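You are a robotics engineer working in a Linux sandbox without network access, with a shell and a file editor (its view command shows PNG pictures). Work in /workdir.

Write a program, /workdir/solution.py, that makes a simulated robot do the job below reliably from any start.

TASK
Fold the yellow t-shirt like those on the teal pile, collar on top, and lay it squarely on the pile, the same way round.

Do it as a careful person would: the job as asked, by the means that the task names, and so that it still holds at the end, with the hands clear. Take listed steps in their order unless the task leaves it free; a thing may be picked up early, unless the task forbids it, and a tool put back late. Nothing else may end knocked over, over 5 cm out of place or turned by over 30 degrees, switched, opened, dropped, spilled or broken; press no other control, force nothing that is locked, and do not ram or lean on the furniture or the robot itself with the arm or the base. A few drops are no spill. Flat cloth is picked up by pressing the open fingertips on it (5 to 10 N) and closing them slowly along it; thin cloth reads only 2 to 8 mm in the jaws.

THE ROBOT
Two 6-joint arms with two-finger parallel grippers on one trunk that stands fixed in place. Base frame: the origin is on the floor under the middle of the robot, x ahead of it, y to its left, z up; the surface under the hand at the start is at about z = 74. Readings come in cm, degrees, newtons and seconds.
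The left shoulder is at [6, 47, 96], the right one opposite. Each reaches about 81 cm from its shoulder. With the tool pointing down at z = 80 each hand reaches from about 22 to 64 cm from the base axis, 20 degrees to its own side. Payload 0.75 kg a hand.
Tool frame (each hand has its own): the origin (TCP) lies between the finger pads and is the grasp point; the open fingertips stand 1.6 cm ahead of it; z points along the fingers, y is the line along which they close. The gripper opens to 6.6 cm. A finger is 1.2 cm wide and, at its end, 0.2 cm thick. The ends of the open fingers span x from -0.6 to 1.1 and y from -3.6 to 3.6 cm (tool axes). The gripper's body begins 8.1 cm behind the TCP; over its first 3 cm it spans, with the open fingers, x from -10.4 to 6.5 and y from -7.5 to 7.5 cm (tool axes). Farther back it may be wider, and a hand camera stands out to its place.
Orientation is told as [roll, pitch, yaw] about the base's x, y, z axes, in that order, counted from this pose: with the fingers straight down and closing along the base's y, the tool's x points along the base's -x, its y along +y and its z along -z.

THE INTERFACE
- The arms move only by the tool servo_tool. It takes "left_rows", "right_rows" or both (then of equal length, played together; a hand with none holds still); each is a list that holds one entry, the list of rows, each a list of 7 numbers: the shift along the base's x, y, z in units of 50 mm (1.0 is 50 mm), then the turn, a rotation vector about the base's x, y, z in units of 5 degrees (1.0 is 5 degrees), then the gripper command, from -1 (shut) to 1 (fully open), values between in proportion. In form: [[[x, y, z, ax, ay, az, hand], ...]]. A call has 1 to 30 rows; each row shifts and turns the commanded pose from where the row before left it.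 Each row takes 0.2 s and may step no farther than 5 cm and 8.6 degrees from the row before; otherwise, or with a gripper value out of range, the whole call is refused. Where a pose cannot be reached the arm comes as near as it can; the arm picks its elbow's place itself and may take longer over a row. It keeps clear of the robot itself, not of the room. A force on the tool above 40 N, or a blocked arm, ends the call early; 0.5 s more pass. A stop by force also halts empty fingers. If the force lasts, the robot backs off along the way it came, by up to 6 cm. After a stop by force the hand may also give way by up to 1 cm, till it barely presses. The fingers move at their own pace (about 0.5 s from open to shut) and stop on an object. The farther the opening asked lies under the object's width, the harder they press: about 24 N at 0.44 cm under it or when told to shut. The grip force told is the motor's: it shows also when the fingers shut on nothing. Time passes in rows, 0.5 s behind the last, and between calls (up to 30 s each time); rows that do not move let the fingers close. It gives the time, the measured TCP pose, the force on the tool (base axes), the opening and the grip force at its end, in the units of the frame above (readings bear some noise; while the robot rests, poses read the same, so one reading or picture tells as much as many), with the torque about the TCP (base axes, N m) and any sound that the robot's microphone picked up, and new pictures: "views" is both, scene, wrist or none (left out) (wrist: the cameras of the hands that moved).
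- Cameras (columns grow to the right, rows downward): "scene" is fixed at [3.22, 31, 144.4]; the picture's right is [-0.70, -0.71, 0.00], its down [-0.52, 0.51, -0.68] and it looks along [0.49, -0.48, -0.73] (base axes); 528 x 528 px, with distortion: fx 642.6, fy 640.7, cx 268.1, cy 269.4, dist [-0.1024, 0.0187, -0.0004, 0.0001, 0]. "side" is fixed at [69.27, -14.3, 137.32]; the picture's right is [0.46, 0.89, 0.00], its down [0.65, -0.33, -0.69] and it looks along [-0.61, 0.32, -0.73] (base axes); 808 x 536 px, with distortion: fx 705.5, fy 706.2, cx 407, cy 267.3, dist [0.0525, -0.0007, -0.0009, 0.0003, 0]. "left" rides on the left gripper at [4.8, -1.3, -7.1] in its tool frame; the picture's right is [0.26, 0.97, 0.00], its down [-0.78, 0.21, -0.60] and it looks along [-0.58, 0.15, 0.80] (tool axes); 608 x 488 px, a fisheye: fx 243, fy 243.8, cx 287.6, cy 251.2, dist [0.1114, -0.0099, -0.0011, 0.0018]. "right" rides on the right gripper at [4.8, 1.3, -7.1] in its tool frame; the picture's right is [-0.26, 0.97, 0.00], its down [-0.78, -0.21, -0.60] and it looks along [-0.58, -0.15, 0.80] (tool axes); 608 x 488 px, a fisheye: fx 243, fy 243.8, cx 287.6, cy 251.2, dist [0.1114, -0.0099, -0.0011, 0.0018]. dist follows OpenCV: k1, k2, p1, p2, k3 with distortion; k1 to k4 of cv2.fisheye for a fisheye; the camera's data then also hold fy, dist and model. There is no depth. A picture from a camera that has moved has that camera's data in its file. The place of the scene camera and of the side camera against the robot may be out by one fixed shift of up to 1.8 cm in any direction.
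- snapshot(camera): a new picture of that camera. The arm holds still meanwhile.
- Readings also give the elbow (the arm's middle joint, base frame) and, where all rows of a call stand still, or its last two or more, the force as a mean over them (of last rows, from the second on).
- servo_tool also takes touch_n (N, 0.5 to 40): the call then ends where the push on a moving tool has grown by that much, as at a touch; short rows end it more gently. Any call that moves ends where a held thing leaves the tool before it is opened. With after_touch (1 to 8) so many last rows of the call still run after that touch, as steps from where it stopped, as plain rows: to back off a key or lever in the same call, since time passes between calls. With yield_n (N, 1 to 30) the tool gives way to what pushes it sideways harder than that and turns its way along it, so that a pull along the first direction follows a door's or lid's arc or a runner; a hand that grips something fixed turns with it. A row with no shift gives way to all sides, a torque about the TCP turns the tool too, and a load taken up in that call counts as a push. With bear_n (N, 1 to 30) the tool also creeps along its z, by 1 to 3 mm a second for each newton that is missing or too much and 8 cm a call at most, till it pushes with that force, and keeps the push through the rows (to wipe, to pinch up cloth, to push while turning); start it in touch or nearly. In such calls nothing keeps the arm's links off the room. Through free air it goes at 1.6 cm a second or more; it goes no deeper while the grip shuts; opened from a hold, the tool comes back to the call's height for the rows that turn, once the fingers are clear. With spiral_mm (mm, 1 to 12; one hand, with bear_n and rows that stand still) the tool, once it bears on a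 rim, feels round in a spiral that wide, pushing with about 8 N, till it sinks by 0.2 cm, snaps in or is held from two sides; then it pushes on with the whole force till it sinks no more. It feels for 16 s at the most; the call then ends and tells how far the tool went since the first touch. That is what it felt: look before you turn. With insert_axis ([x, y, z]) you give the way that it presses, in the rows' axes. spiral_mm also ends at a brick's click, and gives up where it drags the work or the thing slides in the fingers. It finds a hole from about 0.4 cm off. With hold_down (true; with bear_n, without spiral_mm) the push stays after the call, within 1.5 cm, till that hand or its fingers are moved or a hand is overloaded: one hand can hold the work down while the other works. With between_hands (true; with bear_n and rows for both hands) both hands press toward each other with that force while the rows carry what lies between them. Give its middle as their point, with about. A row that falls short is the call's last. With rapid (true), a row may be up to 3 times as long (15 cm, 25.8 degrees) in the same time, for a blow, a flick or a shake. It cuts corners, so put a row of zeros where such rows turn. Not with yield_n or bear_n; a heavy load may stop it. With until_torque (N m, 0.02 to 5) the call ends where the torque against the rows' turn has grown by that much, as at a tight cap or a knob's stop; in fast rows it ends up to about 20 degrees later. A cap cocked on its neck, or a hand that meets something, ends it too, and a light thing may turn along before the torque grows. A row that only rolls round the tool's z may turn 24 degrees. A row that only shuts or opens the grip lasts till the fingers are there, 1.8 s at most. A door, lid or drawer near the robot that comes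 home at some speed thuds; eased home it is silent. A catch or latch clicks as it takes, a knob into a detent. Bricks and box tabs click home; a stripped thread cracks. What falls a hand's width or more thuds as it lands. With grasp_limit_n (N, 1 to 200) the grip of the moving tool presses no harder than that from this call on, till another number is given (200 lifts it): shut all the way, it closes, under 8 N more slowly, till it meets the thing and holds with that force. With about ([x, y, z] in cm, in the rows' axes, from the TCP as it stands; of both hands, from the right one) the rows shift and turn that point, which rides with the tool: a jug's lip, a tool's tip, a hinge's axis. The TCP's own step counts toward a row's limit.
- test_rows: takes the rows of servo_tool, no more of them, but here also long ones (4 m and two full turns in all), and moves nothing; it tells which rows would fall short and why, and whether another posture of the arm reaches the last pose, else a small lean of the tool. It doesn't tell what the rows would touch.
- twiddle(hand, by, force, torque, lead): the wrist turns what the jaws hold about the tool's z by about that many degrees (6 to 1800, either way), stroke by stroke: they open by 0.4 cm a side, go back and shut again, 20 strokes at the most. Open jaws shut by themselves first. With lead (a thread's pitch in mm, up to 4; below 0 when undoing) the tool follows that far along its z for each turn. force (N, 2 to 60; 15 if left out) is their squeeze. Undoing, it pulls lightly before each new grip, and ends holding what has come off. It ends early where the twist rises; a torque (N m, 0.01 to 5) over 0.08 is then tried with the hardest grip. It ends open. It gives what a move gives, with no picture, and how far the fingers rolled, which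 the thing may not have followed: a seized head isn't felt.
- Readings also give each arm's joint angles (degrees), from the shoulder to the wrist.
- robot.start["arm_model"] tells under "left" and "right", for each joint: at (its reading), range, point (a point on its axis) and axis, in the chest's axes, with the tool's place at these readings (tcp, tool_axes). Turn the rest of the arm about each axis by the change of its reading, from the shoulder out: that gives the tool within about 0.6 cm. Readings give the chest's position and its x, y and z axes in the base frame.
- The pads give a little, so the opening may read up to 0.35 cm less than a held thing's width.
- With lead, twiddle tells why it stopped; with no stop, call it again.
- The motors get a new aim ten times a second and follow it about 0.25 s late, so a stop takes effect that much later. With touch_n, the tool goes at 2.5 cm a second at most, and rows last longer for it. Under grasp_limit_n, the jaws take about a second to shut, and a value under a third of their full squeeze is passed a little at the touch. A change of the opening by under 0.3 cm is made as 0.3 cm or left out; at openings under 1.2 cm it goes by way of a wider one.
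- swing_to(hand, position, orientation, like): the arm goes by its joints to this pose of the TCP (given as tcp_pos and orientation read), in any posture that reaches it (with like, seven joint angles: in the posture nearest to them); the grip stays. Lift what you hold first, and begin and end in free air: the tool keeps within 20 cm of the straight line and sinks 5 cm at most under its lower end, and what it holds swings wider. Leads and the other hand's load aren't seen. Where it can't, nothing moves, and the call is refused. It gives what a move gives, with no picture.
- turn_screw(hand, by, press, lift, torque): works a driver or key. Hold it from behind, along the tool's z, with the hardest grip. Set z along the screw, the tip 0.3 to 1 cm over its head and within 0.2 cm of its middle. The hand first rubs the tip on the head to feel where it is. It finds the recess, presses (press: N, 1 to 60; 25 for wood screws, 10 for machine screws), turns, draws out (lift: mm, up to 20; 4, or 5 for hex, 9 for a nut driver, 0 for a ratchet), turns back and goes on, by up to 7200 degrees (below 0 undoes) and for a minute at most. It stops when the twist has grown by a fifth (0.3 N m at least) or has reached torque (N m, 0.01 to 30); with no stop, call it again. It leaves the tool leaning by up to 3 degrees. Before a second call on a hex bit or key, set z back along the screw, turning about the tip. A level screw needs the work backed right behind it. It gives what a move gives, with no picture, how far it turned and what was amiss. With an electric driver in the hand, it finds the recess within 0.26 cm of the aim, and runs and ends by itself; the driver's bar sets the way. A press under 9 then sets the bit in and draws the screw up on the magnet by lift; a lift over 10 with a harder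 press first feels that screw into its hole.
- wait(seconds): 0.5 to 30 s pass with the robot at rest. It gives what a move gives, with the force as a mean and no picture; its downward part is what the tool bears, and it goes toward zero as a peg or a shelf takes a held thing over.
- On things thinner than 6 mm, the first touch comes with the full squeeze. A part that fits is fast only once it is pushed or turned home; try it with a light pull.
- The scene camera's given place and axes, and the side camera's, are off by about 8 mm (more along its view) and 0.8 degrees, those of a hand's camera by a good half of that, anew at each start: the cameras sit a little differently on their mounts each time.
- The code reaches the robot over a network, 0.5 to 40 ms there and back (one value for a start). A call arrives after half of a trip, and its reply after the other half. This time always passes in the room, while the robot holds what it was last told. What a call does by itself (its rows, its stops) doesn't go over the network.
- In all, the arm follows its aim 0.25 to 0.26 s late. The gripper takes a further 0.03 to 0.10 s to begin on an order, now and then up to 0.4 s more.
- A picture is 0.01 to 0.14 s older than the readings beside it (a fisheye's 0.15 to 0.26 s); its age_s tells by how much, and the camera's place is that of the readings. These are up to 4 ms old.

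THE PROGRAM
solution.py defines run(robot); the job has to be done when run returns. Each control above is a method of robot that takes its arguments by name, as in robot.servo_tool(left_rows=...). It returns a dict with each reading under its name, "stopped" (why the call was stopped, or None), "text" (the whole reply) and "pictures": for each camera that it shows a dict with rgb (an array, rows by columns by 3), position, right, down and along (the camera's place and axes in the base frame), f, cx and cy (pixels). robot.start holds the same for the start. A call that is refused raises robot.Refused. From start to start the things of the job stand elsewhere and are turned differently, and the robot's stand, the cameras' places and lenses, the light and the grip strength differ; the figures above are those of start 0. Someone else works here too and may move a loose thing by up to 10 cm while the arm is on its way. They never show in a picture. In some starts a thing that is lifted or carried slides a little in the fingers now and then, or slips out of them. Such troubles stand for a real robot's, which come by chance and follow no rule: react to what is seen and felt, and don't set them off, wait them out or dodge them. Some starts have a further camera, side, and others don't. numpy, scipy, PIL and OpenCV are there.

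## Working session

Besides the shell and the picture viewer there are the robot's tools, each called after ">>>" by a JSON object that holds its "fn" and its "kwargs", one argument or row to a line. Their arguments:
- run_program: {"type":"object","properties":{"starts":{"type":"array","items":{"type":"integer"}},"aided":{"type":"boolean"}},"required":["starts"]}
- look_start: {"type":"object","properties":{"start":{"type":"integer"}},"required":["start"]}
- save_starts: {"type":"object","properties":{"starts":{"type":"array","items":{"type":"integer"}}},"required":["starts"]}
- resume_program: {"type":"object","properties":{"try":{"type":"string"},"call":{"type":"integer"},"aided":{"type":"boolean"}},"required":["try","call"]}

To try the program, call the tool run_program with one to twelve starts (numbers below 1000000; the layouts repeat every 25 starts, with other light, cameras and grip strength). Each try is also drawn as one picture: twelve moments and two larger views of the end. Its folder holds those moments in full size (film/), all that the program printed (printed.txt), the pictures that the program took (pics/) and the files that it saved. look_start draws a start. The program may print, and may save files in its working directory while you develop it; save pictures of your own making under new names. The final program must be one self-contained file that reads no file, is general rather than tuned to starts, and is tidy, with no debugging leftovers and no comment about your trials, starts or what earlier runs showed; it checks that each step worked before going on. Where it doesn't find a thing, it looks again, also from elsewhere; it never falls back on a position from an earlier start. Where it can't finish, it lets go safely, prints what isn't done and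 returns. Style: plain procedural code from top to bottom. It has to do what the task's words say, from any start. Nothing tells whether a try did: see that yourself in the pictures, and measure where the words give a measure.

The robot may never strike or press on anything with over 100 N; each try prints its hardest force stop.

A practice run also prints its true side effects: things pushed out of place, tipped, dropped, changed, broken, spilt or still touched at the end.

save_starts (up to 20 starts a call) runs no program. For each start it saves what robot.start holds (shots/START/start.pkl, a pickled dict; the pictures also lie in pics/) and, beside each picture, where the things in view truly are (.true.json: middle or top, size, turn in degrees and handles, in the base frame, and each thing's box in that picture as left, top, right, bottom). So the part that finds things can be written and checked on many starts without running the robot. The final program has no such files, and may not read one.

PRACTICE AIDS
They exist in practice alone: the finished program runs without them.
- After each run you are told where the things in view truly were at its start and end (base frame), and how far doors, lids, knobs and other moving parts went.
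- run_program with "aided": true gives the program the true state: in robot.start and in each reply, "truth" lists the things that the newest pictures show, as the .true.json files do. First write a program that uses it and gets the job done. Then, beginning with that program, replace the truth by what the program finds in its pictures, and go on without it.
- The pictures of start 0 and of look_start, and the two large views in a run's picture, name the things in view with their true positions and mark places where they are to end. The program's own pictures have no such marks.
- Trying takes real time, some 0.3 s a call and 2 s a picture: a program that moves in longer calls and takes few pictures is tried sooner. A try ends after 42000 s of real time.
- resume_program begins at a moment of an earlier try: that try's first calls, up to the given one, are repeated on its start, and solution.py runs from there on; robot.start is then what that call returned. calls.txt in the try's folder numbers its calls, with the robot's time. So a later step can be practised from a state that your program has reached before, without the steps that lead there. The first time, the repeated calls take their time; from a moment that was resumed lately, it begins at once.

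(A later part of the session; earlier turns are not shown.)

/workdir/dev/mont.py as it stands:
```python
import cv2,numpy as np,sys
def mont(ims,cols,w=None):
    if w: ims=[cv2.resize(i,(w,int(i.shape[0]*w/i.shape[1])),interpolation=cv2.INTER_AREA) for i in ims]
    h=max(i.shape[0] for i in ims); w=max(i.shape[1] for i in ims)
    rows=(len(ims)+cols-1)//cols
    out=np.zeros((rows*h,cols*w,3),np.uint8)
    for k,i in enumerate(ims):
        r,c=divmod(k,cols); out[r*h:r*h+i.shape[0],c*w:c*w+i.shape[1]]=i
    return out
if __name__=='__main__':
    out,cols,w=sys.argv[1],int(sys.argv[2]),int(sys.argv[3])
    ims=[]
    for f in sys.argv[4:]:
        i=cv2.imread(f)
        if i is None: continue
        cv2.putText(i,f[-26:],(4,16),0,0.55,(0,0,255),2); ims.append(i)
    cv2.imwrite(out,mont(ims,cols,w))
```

View /workdir/dev/all_scene.png

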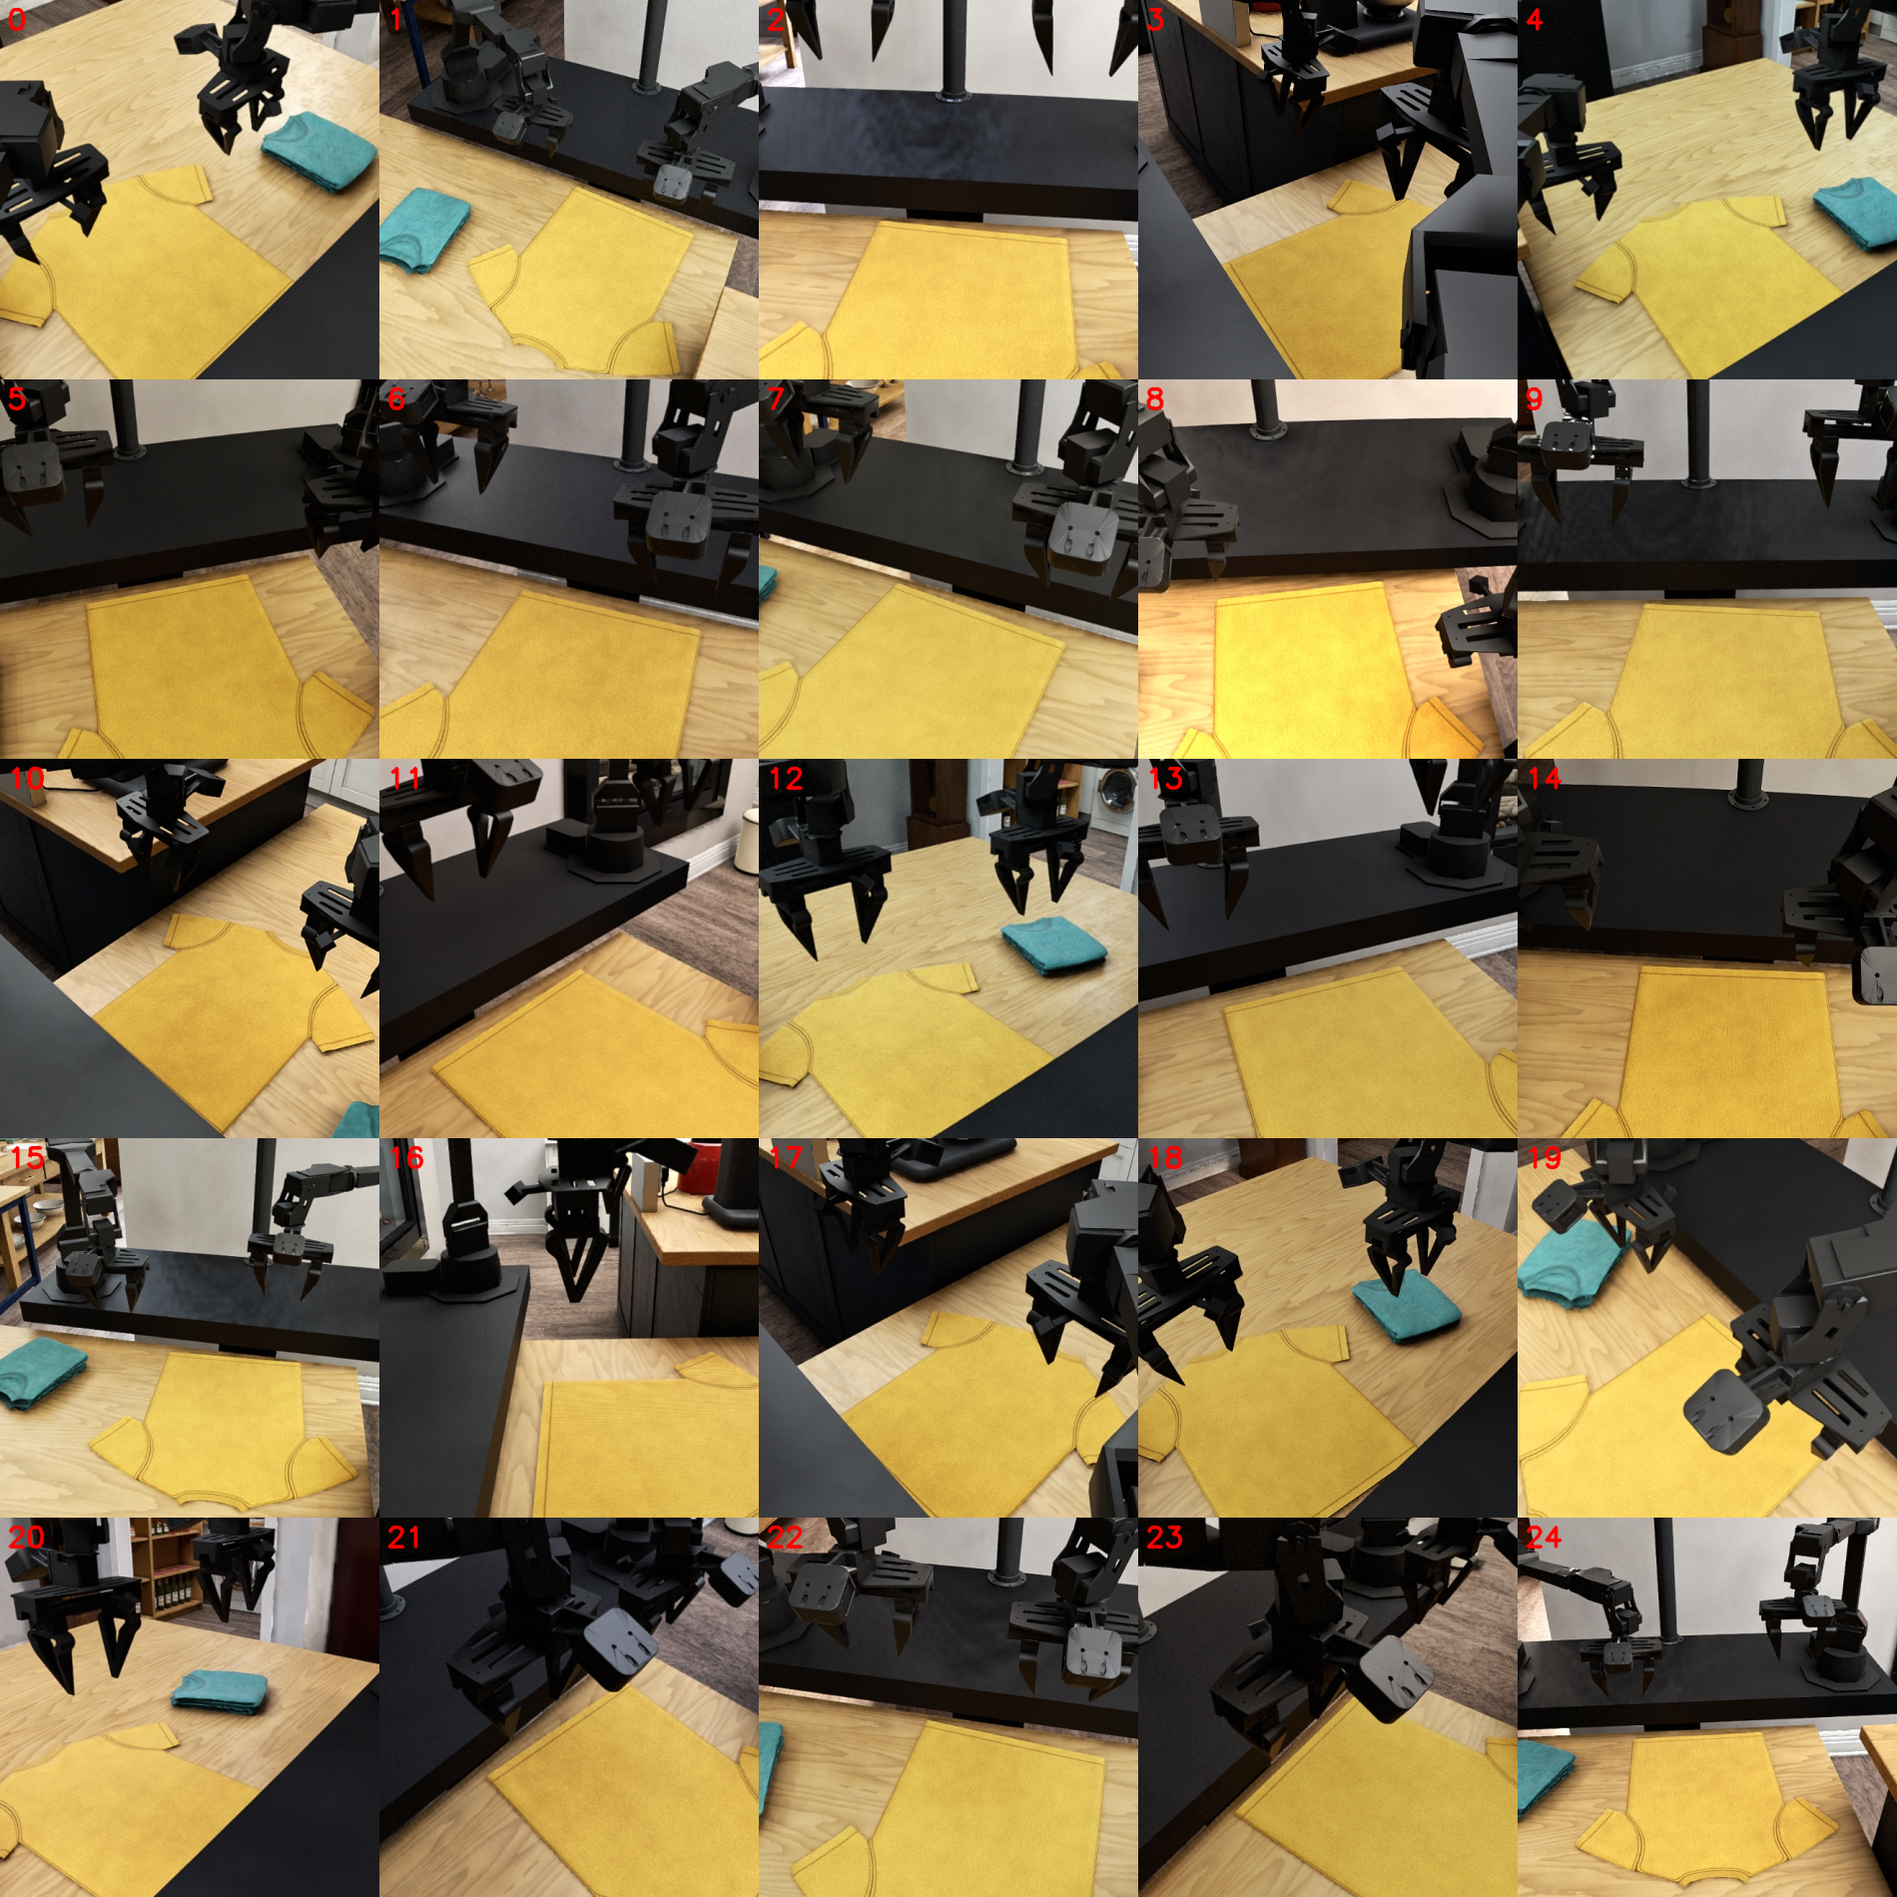

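View /workdir/dev/all_right.png

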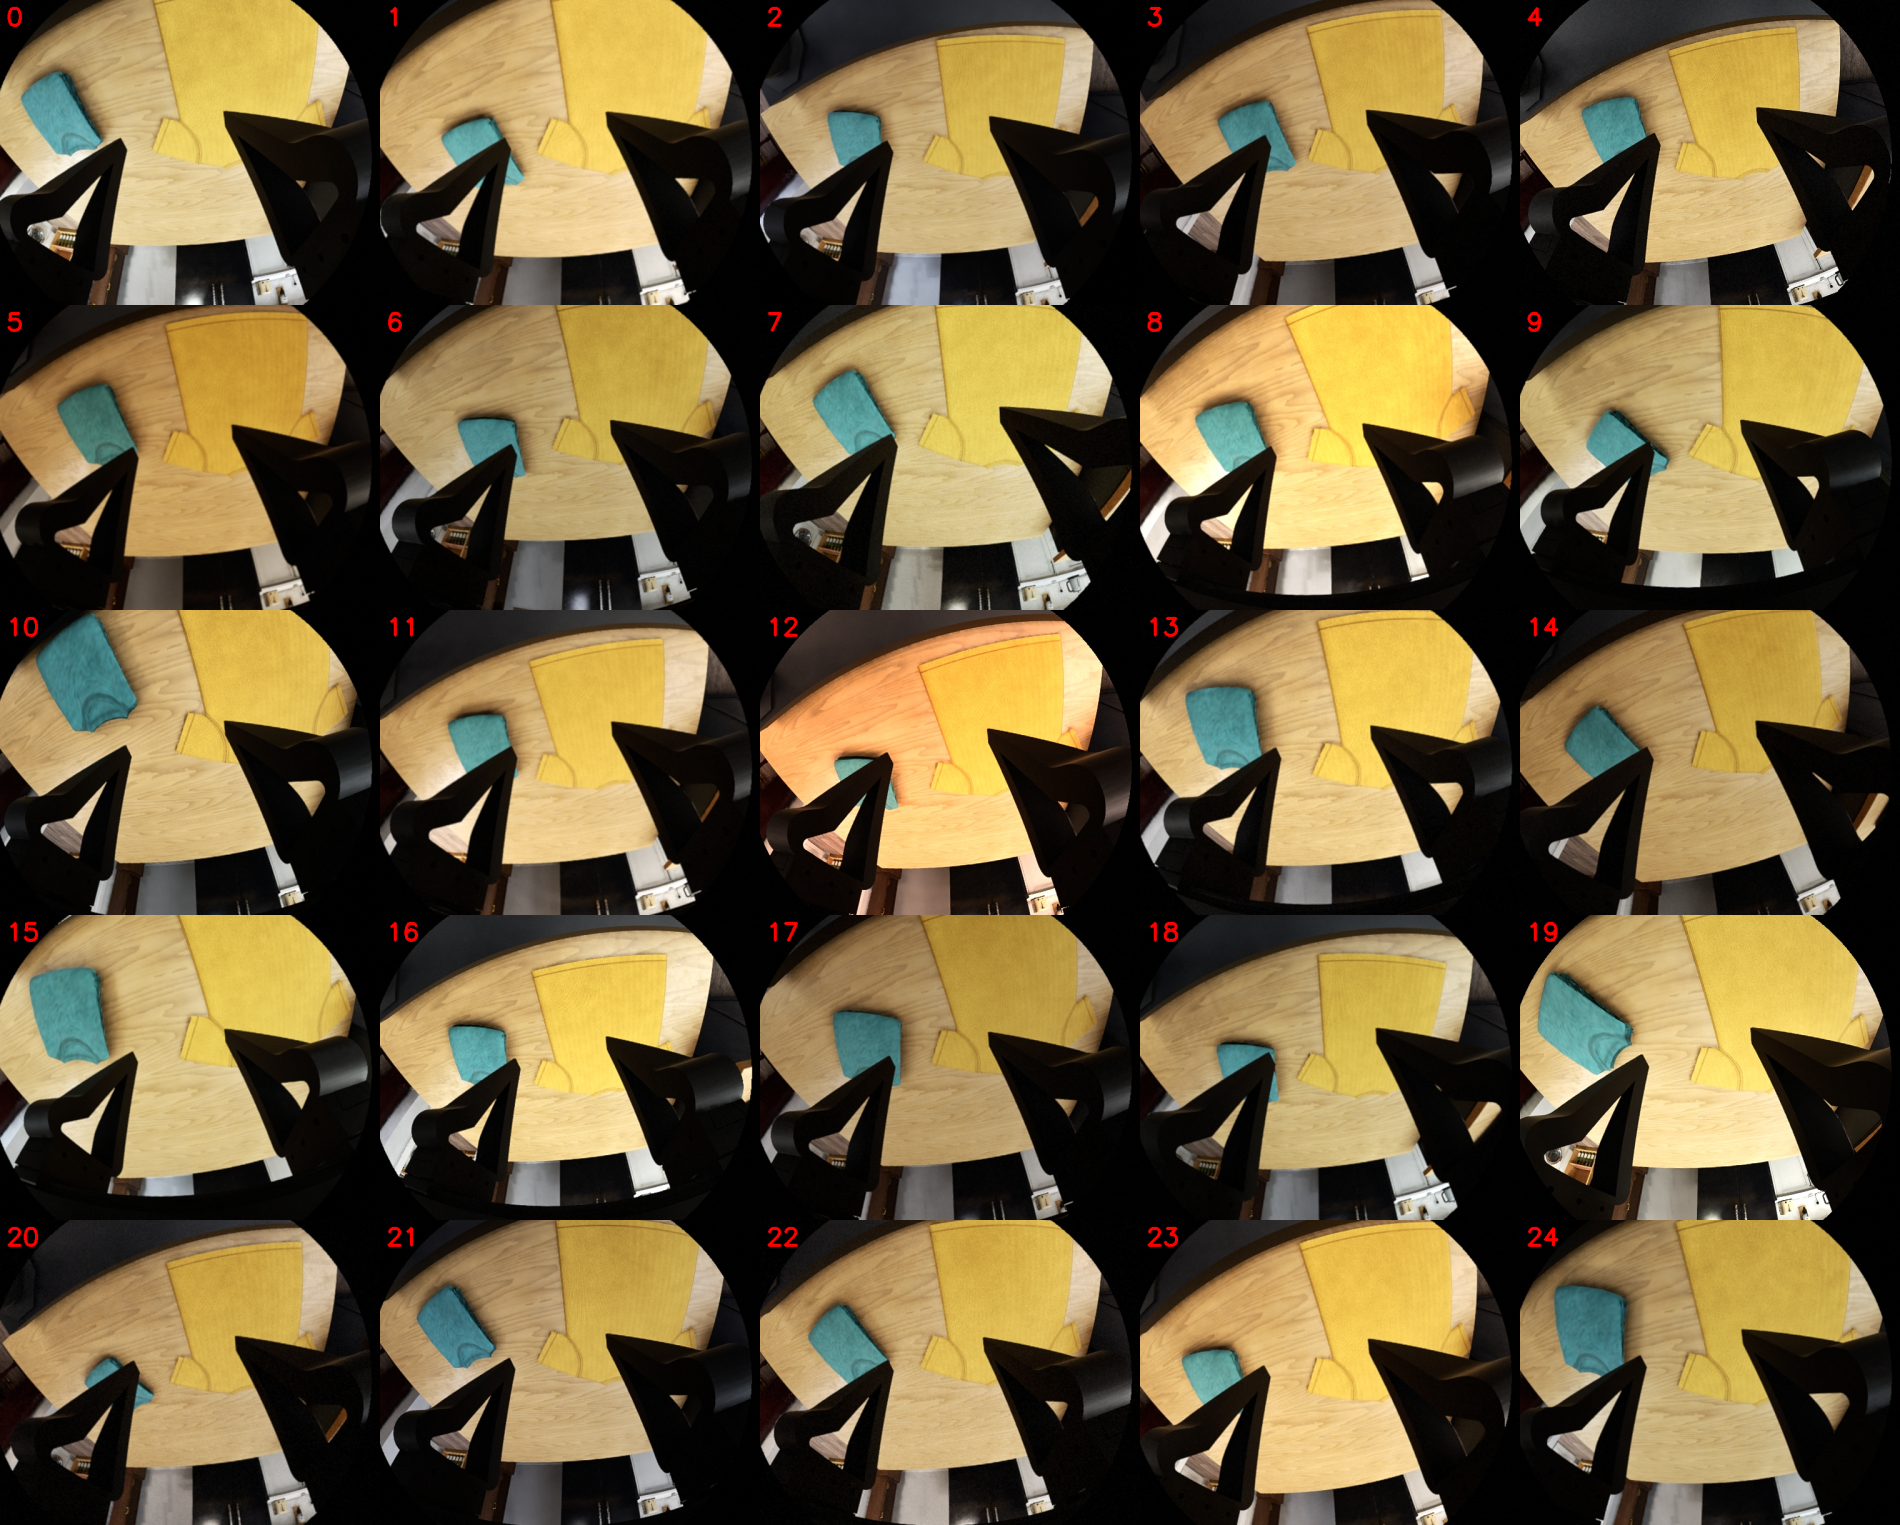

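```bash
cd /workdir; python3 - <<'E'
import sys; sys.path.insert(0,'dev')
from mont import mont
import cv2,pickle
def im(s,c): return pickle.load(open(f'shots/{s}/start.pkl','rb'))['pictures'][c]['rgb'][:,:,::-1].copy()
ims=[]
for s,c,b in [(0,'scene',(350,130,528,290)),(1,'scene',(0,240,178,400)),(15,'scene',(0,250,178,410)),(19,'scene',(0,90,178,250)),(12,'scene',(320,180,498,340)),(10,'right',(40,0,262,200)),(20,'scene',(220,160,398,320)),(24,'scene',(170,368,348,528)),(1,'scene',(140,368,318,528))]:
    i=im(s,c)[b[1]:b[3],b[0]:b[2]]
    ims.append(cv2.resize(i,(534,480),interpolation=cv2.INTER_CUBIC))
cv2.imwrite('dev/z.png',mont(ims,3))
ims=[]
for s in range(25):
    i=im(s,'side'); cv2.putText(i,str(s),(10,40),0,1.3,(0,0,255),3); ims.append(i)
cv2.imwrite('dev/all_side.png',mont(ims,5,380))
E
```

```text
(no output)
```

View /workdir/dev/z.png

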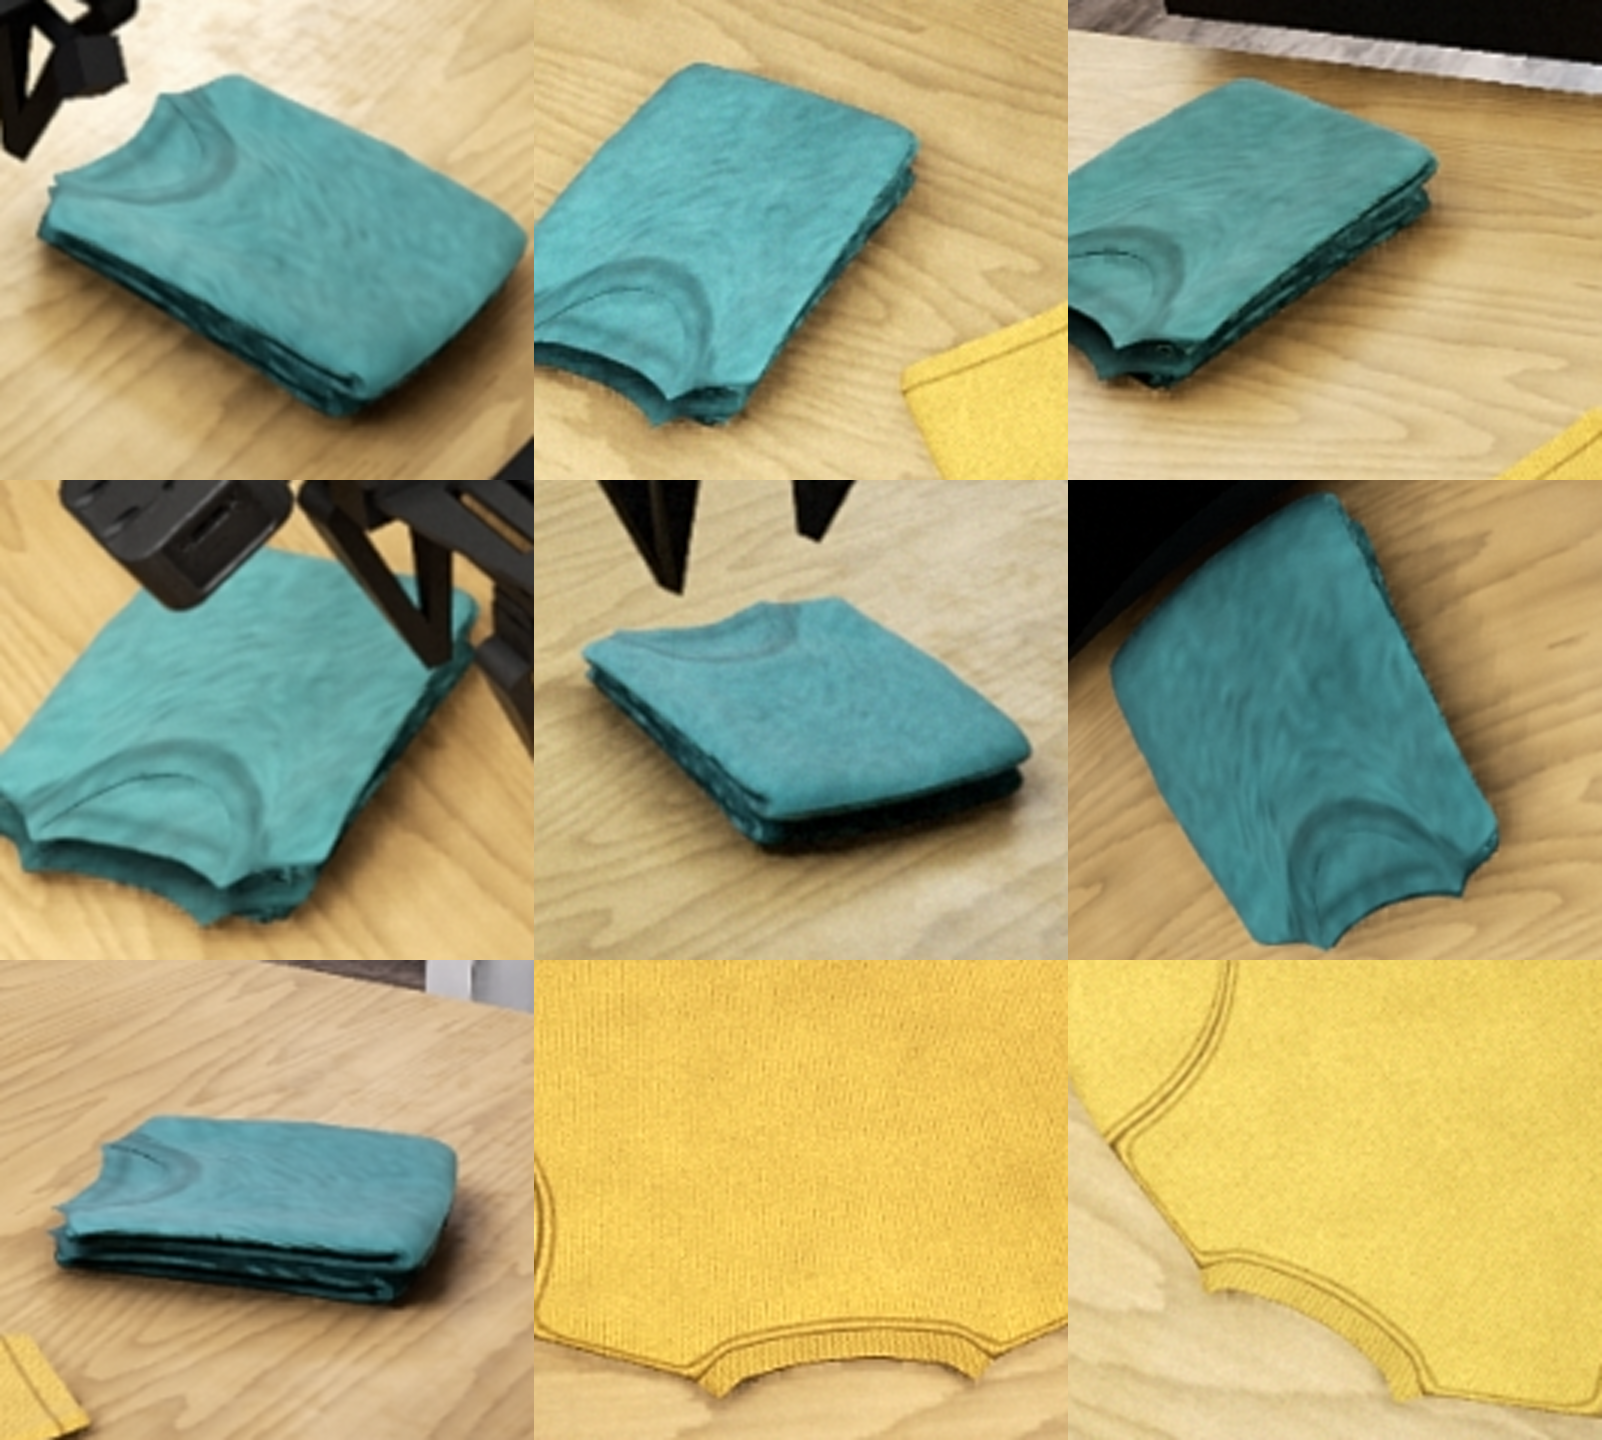

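View /workdir/dev/all_side.png

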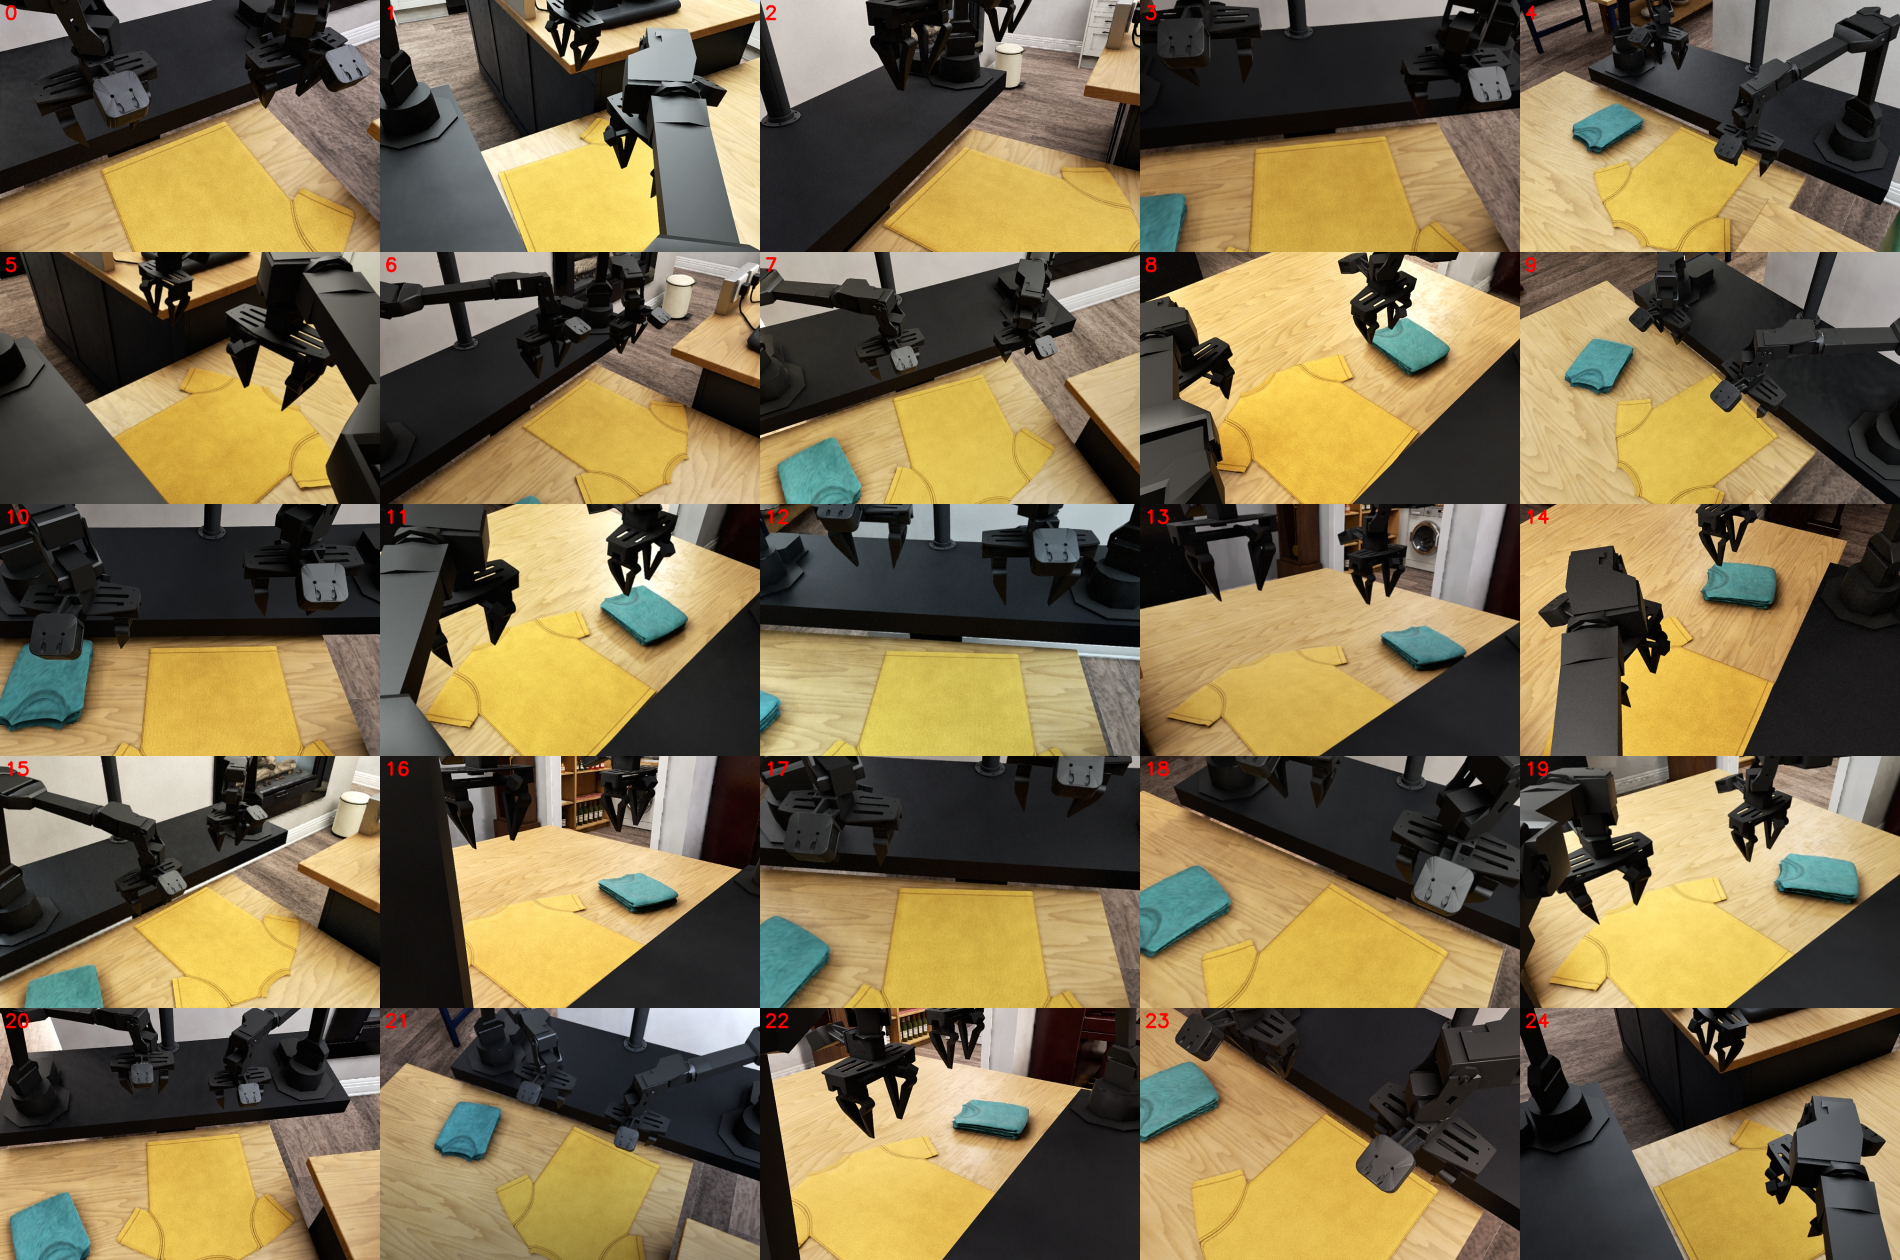

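```bash
cd /workdir; cat > dev/geo.py <<'E'
import numpy as np, cv2
from scipy.spatial.transform import Rotation as Rot
def project(p, X):
    X=np.asarray(X,float); sh=X.shape[:-1]; X=X.reshape(-1,3)
    R=np.array([p['right'],p['down'],p['along']],float)
    c=(X-np.asarray(p['position'],float))@R.T
    d=np.asarray(p['dist'],float)
    if p['model']=='fisheye':
        r=np.hypot(c[:,0],c[:,1])+1e-12; t=np.arctan2(r,c[:,2]); t2=t*t
        td=t*(1+t2*(d[0]+t2*(d[1]+t2*(d[2]+t2*d[3]))))
        x,y=c[:,0]/r*td,c[:,1]/r*td
    else:
        z=np.maximum(c[:,2],1e-3); a,b=c[:,0]/z,c[:,1]/z; r2=a*a+b*b
        k=1+r2*(d[0]+r2*(d[1]+r2*d[4]))
        x=a*k+2*d[2]*a*b+d[3]*(r2+2*a*a); y=b*k+d[2]*(r2+2*b*b)+2*d[3]*a*b
    return np.stack([p['f']*x+p['cx'],p['fy']*y+p['cy']],1).reshape(sh+(2,))
def rays(p,uv):
    uv=np.asarray(uv,float).reshape(-1,2)
    R=np.array([p['right'],p['down'],p['along']],float); d=np.asarray(p['dist'],float)
    x=(uv[:,0]-p['cx'])/p['f']; y=(uv[:,1]-p['cy'])/p['fy']
    if p['model']=='fisheye':
        td=np.hypot(x,y)+1e-12; t=td.copy()
        for _ in range(20):
            t2=t*t; t=td/(1+t2*(d[0]+t2*(d[1]+t2*(d[2]+t2*d[3]))))
        c=np.stack([x/td*np.sin(t),y/td*np.sin(t),np.cos(t)],1)
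    else:
        K=np.array([[p['f'],0,p['cx']],[0,p['fy'],p['cy']],[0,0,1]])
        n=cv2.undistortPoints(uv.reshape(-1,1,2),K,d).reshape(-1,2)
        c=np.c_[n,np.ones(len(n))]; c/=np.linalg.norm(c,axis=1)[:,None]
    return c@R
def onplane(p,uv,z):
    r=rays(p,uv); o=np.asarray(p['position'],float)
    return o+r*((z-o[2])/r[:,2])[:,None]
def ortho(p,z=74.2,xr=(5,80),yr=(-70,50),s=8):
    xs=xr[1]-(np.arange(int((xr[1]-xr[0])*s))+.5)/s; ys=yr[1]-(np.arange(int((yr[1]-yr[0])*s))+.5)/s
    X,Y=np.meshgrid(xs,ys,indexing='ij')
    uv=project(p,np.stack([X,Y,np.full_like(X,z)],-1)).astype(np.float32)
    return cv2.remap(np.ascontiguousarray(p['rgb']),uv[...,0],uv[...,1],cv2.INTER_LINEAR)
def grid(im,xr=(5,80),yr=(-70,50),s=8):
    im=im.copy()
    for x in range(int(np.ceil(xr[0]/10))*10,int(xr[1])+1,10):
        v=int((xr[1]-x)*s); cv2.line(im,(0,v),(im.shape[1],v),(0,0,255),1); cv2.putText(im,str(x),(2,v-2),0,.45,(255,0,0),1)
    for y in range(int(np.ceil(yr[0]/10))*10,int(yr[1])+1,10):
        u=int((yr[1]-y)*s); cv2.line(im,(u,0),(u,im.shape[0]),(0,0,255),1); cv2.putText(im,str(y),(u+2,12),0,.45,(255,0,0),1)
    return im
E
python3 - <<'E'
import sys; sys.path.insert(0,'dev')
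from geo import *; from mont import mont
import pickle,json
ims=[]
for s,c in [(24,'scene'),(15,'scene'),(24,'right'),(24,'left')]:
    d=pickle.load(open(f'shots/{s}/start.pkl','rb'))
    im=grid(ortho(d['pictures'][c])[:,:,::-1])
    t=json.load(open(f'shots/{s}/pics/000_scene.true.json'))['things'][0]
    for q in t['corners']+[t['neck']]:
        cv2.circle(im,(int((50-q[1])*8),int((80-q[0])*8)),4,(255,0,255),-1)
    ims.append(im)
cv2.imwrite('dev/z.png',mont(ims,2))
E
```

```text
(no output)
```

View /workdir/dev/z.png

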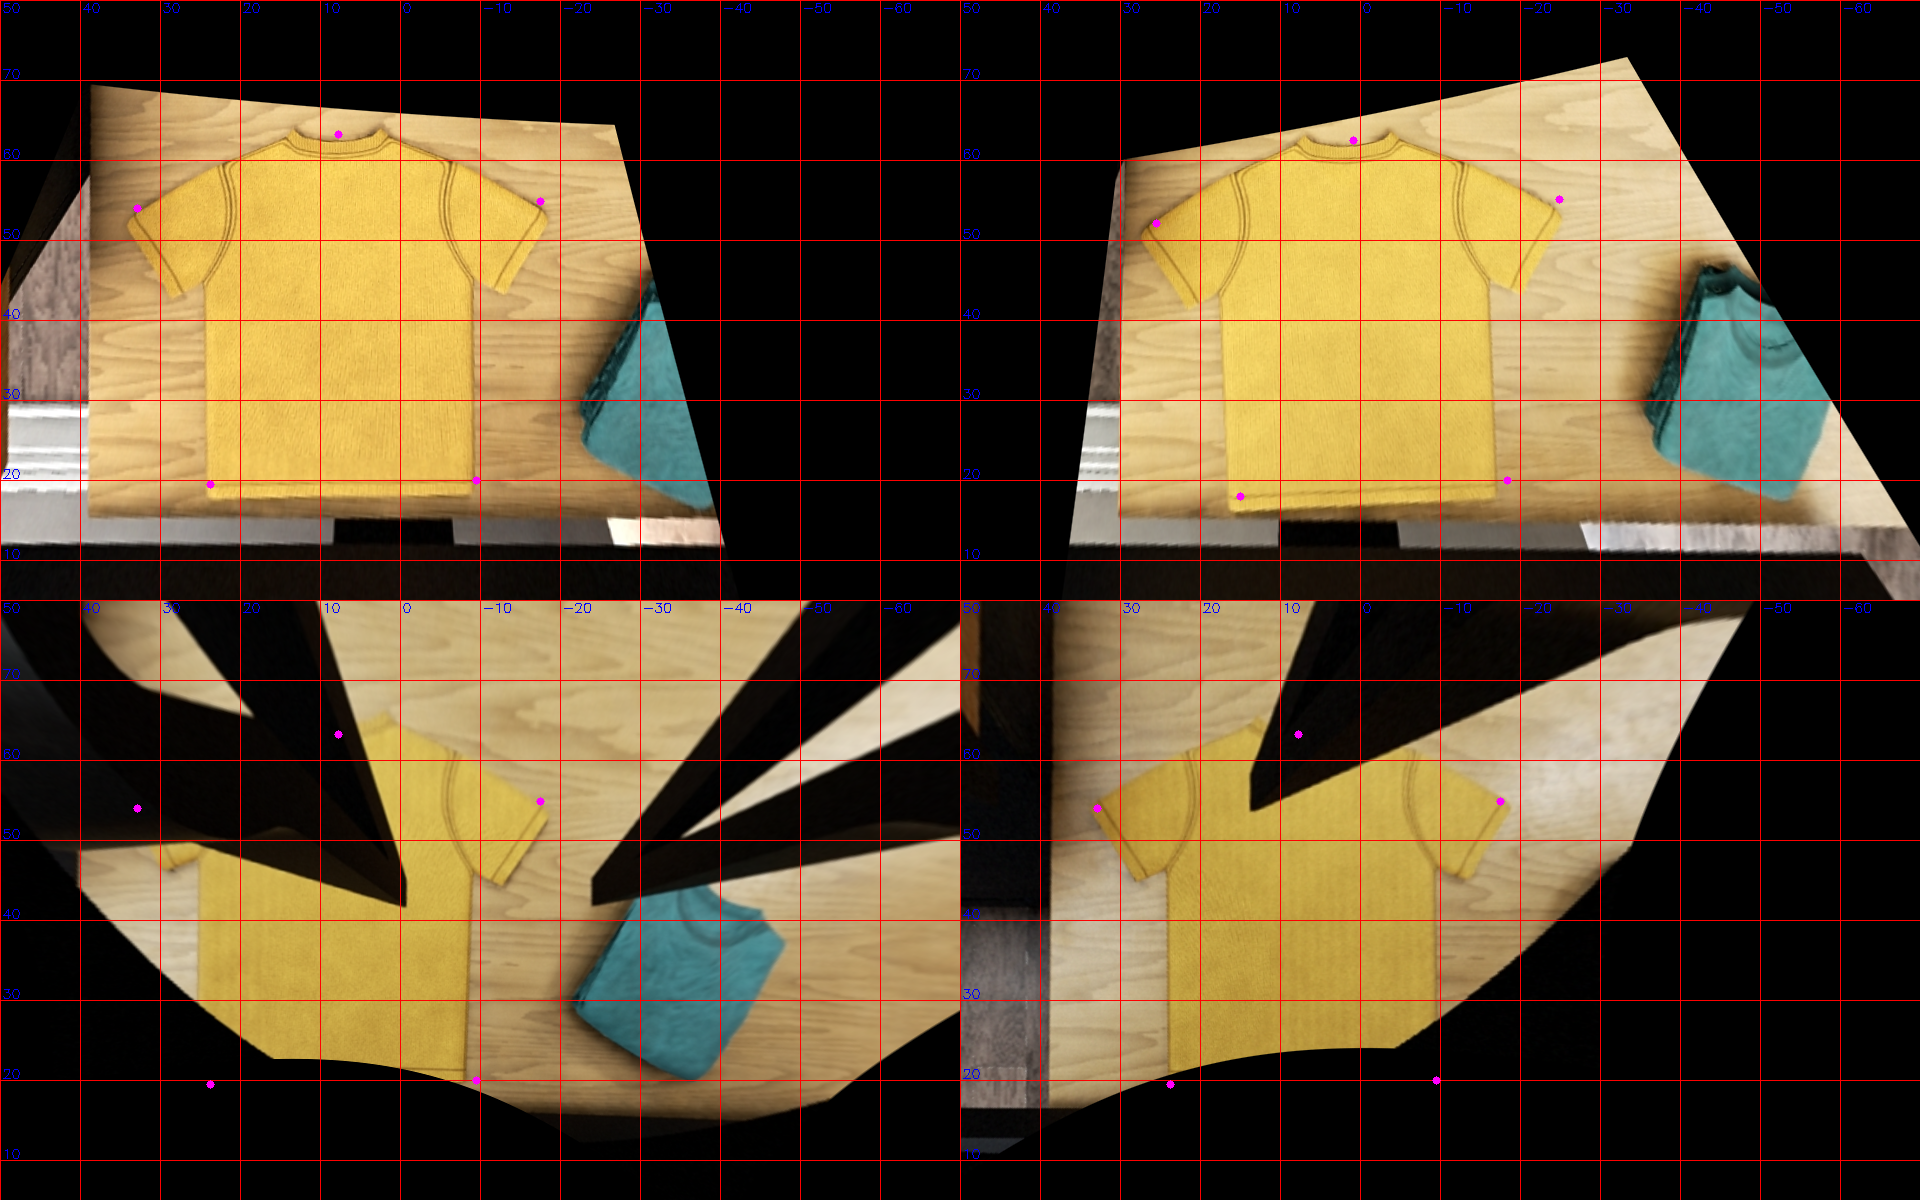

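```bash
cd /workdir; cat > dev/lib0.py <<'E'
import os, time, pickle, json
import numpy as np
from scipy.spatial.transform import Rotation as Rot
R0=np.diag([-1.,1.,-1.])
def rot_of(o): return Rot.from_euler('xyz',o,degrees=True).as_matrix()@R0
def eul(R): return Rot.from_matrix(R@R0.T).as_euler('xyz',degrees=True)
def rz(a): return Rot.from_euler('z',a,degrees=True).as_matrix()
def tool(yaw,lean=0,towards=0):
    ax=np.array([np.sin(np.radians(towards)),-np.cos(np.radians(towards)),0])
    return Rot.from_rotvec(ax*np.radians(lean)).as_matrix()@rz(yaw)@R0
S={}
def init(robot):
    S['robot']=robot; S['r']=robot.start; S['n']=0; S['t0']=time.time()
    for h in ('left','right'):
        S[h]=dict(p=np.array(robot.start[h+'_tcp_pos']),R=rot_of(robot.start[h+'_orientation']),g=1.0 if robot.start[h+'_opening']>6 else -1.0)
def show(tag,hands=('left','right')):
    r=S['r']
    for h in hands:
        print(f"{tag} t={r['time']:.1f} {h[0]} cmd={np.round(S[h]['p'],1)} d={np.round(np.array(r[h+'_tcp_pos'])-S[h]['p'],2)} dR={np.round(Rot.from_matrix(rot_of(r[h+'_orientation'])@S[h]['R'].T).as_rotvec(degrees=True),1)} F={r[h+'_ft_force']} o={r[h+'_opening']} gf={r[h+'_grip_force']} stop={r['stopped']} real={time.time()-S['t0']:.0f}",flush=True)
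def rows_to(h,p=None,R=None,g=None,n=1):
    s=S[h]; p=s['p'] if p is None else np.array(p,float); R=s['R'] if R is None else R; g=s['g'] if g is None else g
    d=(p-s['p'])/n/5; w=Rot.from_matrix(R@s['R'].T).as_rotvec(degrees=True)/n/5
    rows=[[*map(float,d),*map(float,w),float(s['g']+(g-s['g'])*(i+1)/n)] for i in range(n)]
    s.update(p=p,R=R,g=g); return rows
def need(h,p=None,R=None,g=None,v=2.5,w=6):
    s=S[h]; n=1
    if p is not None: n=max(n,np.linalg.norm(np.array(p)-s['p'])/v)
    if R is not None: n=max(n,np.degrees(Rot.from_matrix(R@s['R'].T).magnitude())/w)
    return int(np.ceil(n))
def send(rows,views='none',**kw):
    n=len(next(iter(rows.values())))
    for i in range(0,n,30):
        a={h+'_rows':[r[i:i+30]] for h,r in rows.items()}
        if views!='none' and i+30>=n: a['views']=views
        S['r']=S['robot'].servo_tool(**a,**kw)
        if S['r']['stopped']: break
    return S['r']
def go(tag,left=None,right=None,n=None,v=2.5,views='none',**kw):
    t={h:x for h,x in (('left',left),('right',right)) if x is not None}
    n=n or max(need(h,**x,v=v) for h,x in t.items())
    send({h:rows_to(h,**x,n=n) for h,x in t.items()},views,**kw); show(tag,t)
    return S['r']
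def snap(*cams):
    for c in cams:
        r=S['robot'].snapshot(camera=c)
        if 'truth' in r:
            for t in r['truth']:
                if 'yellow' in t['name']: print('  truth',{k:v for k,v in t.items() if k in('centre','own_corners','neck','top_z','lies_open')})
E
cat dev/lib0.py > solution.py; cat >> solution.py <<'E'
def run(robot):
    init(robot); print(os.getcwd(), os.listdir('.'), [a for a in dir(robot) if a[0]!='_'])
    print(robot.start.get('truth'))
    go('a',left=dict(p=[36,19,82],R=tool(0)))
    go('still',left={},n=3)
    go('still',left={},n=3)
    go('b',left=dict(p=[36,19,78],R=tool(0)))
    r=go('touch',left=dict(p=[36,19,74]),n=8,touch_n=4)
    print(r['text'])
    go('still',left={},n=3)
    r=go('bear',left={},n=5,bear_n=7)
    print(r['text'])
    snap('left','side')
    r=go('close',left=dict(g=-1),n=12,bear_n=7)
    print(r['text'])
    snap('left','side')
    go('up',left=dict(p=S['left']['p']+[0,0,6]),n=6)
    snap('left','side','scene')
    go('up',left=dict(p=S['left']['p']+[0,-7,4]),n=6)
    snap('left','side','scene')
    go('up',left=dict(p=S['left']['p']+[0,-6,-6]),n=6)
    snap('left','side','scene')
    go('open',left=dict(g=1),n=4)
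    go('up',left=dict(p=S['left']['p']+[0,10,20]))
    snap('left','side','scene')
E
```

```text
(no output)
```

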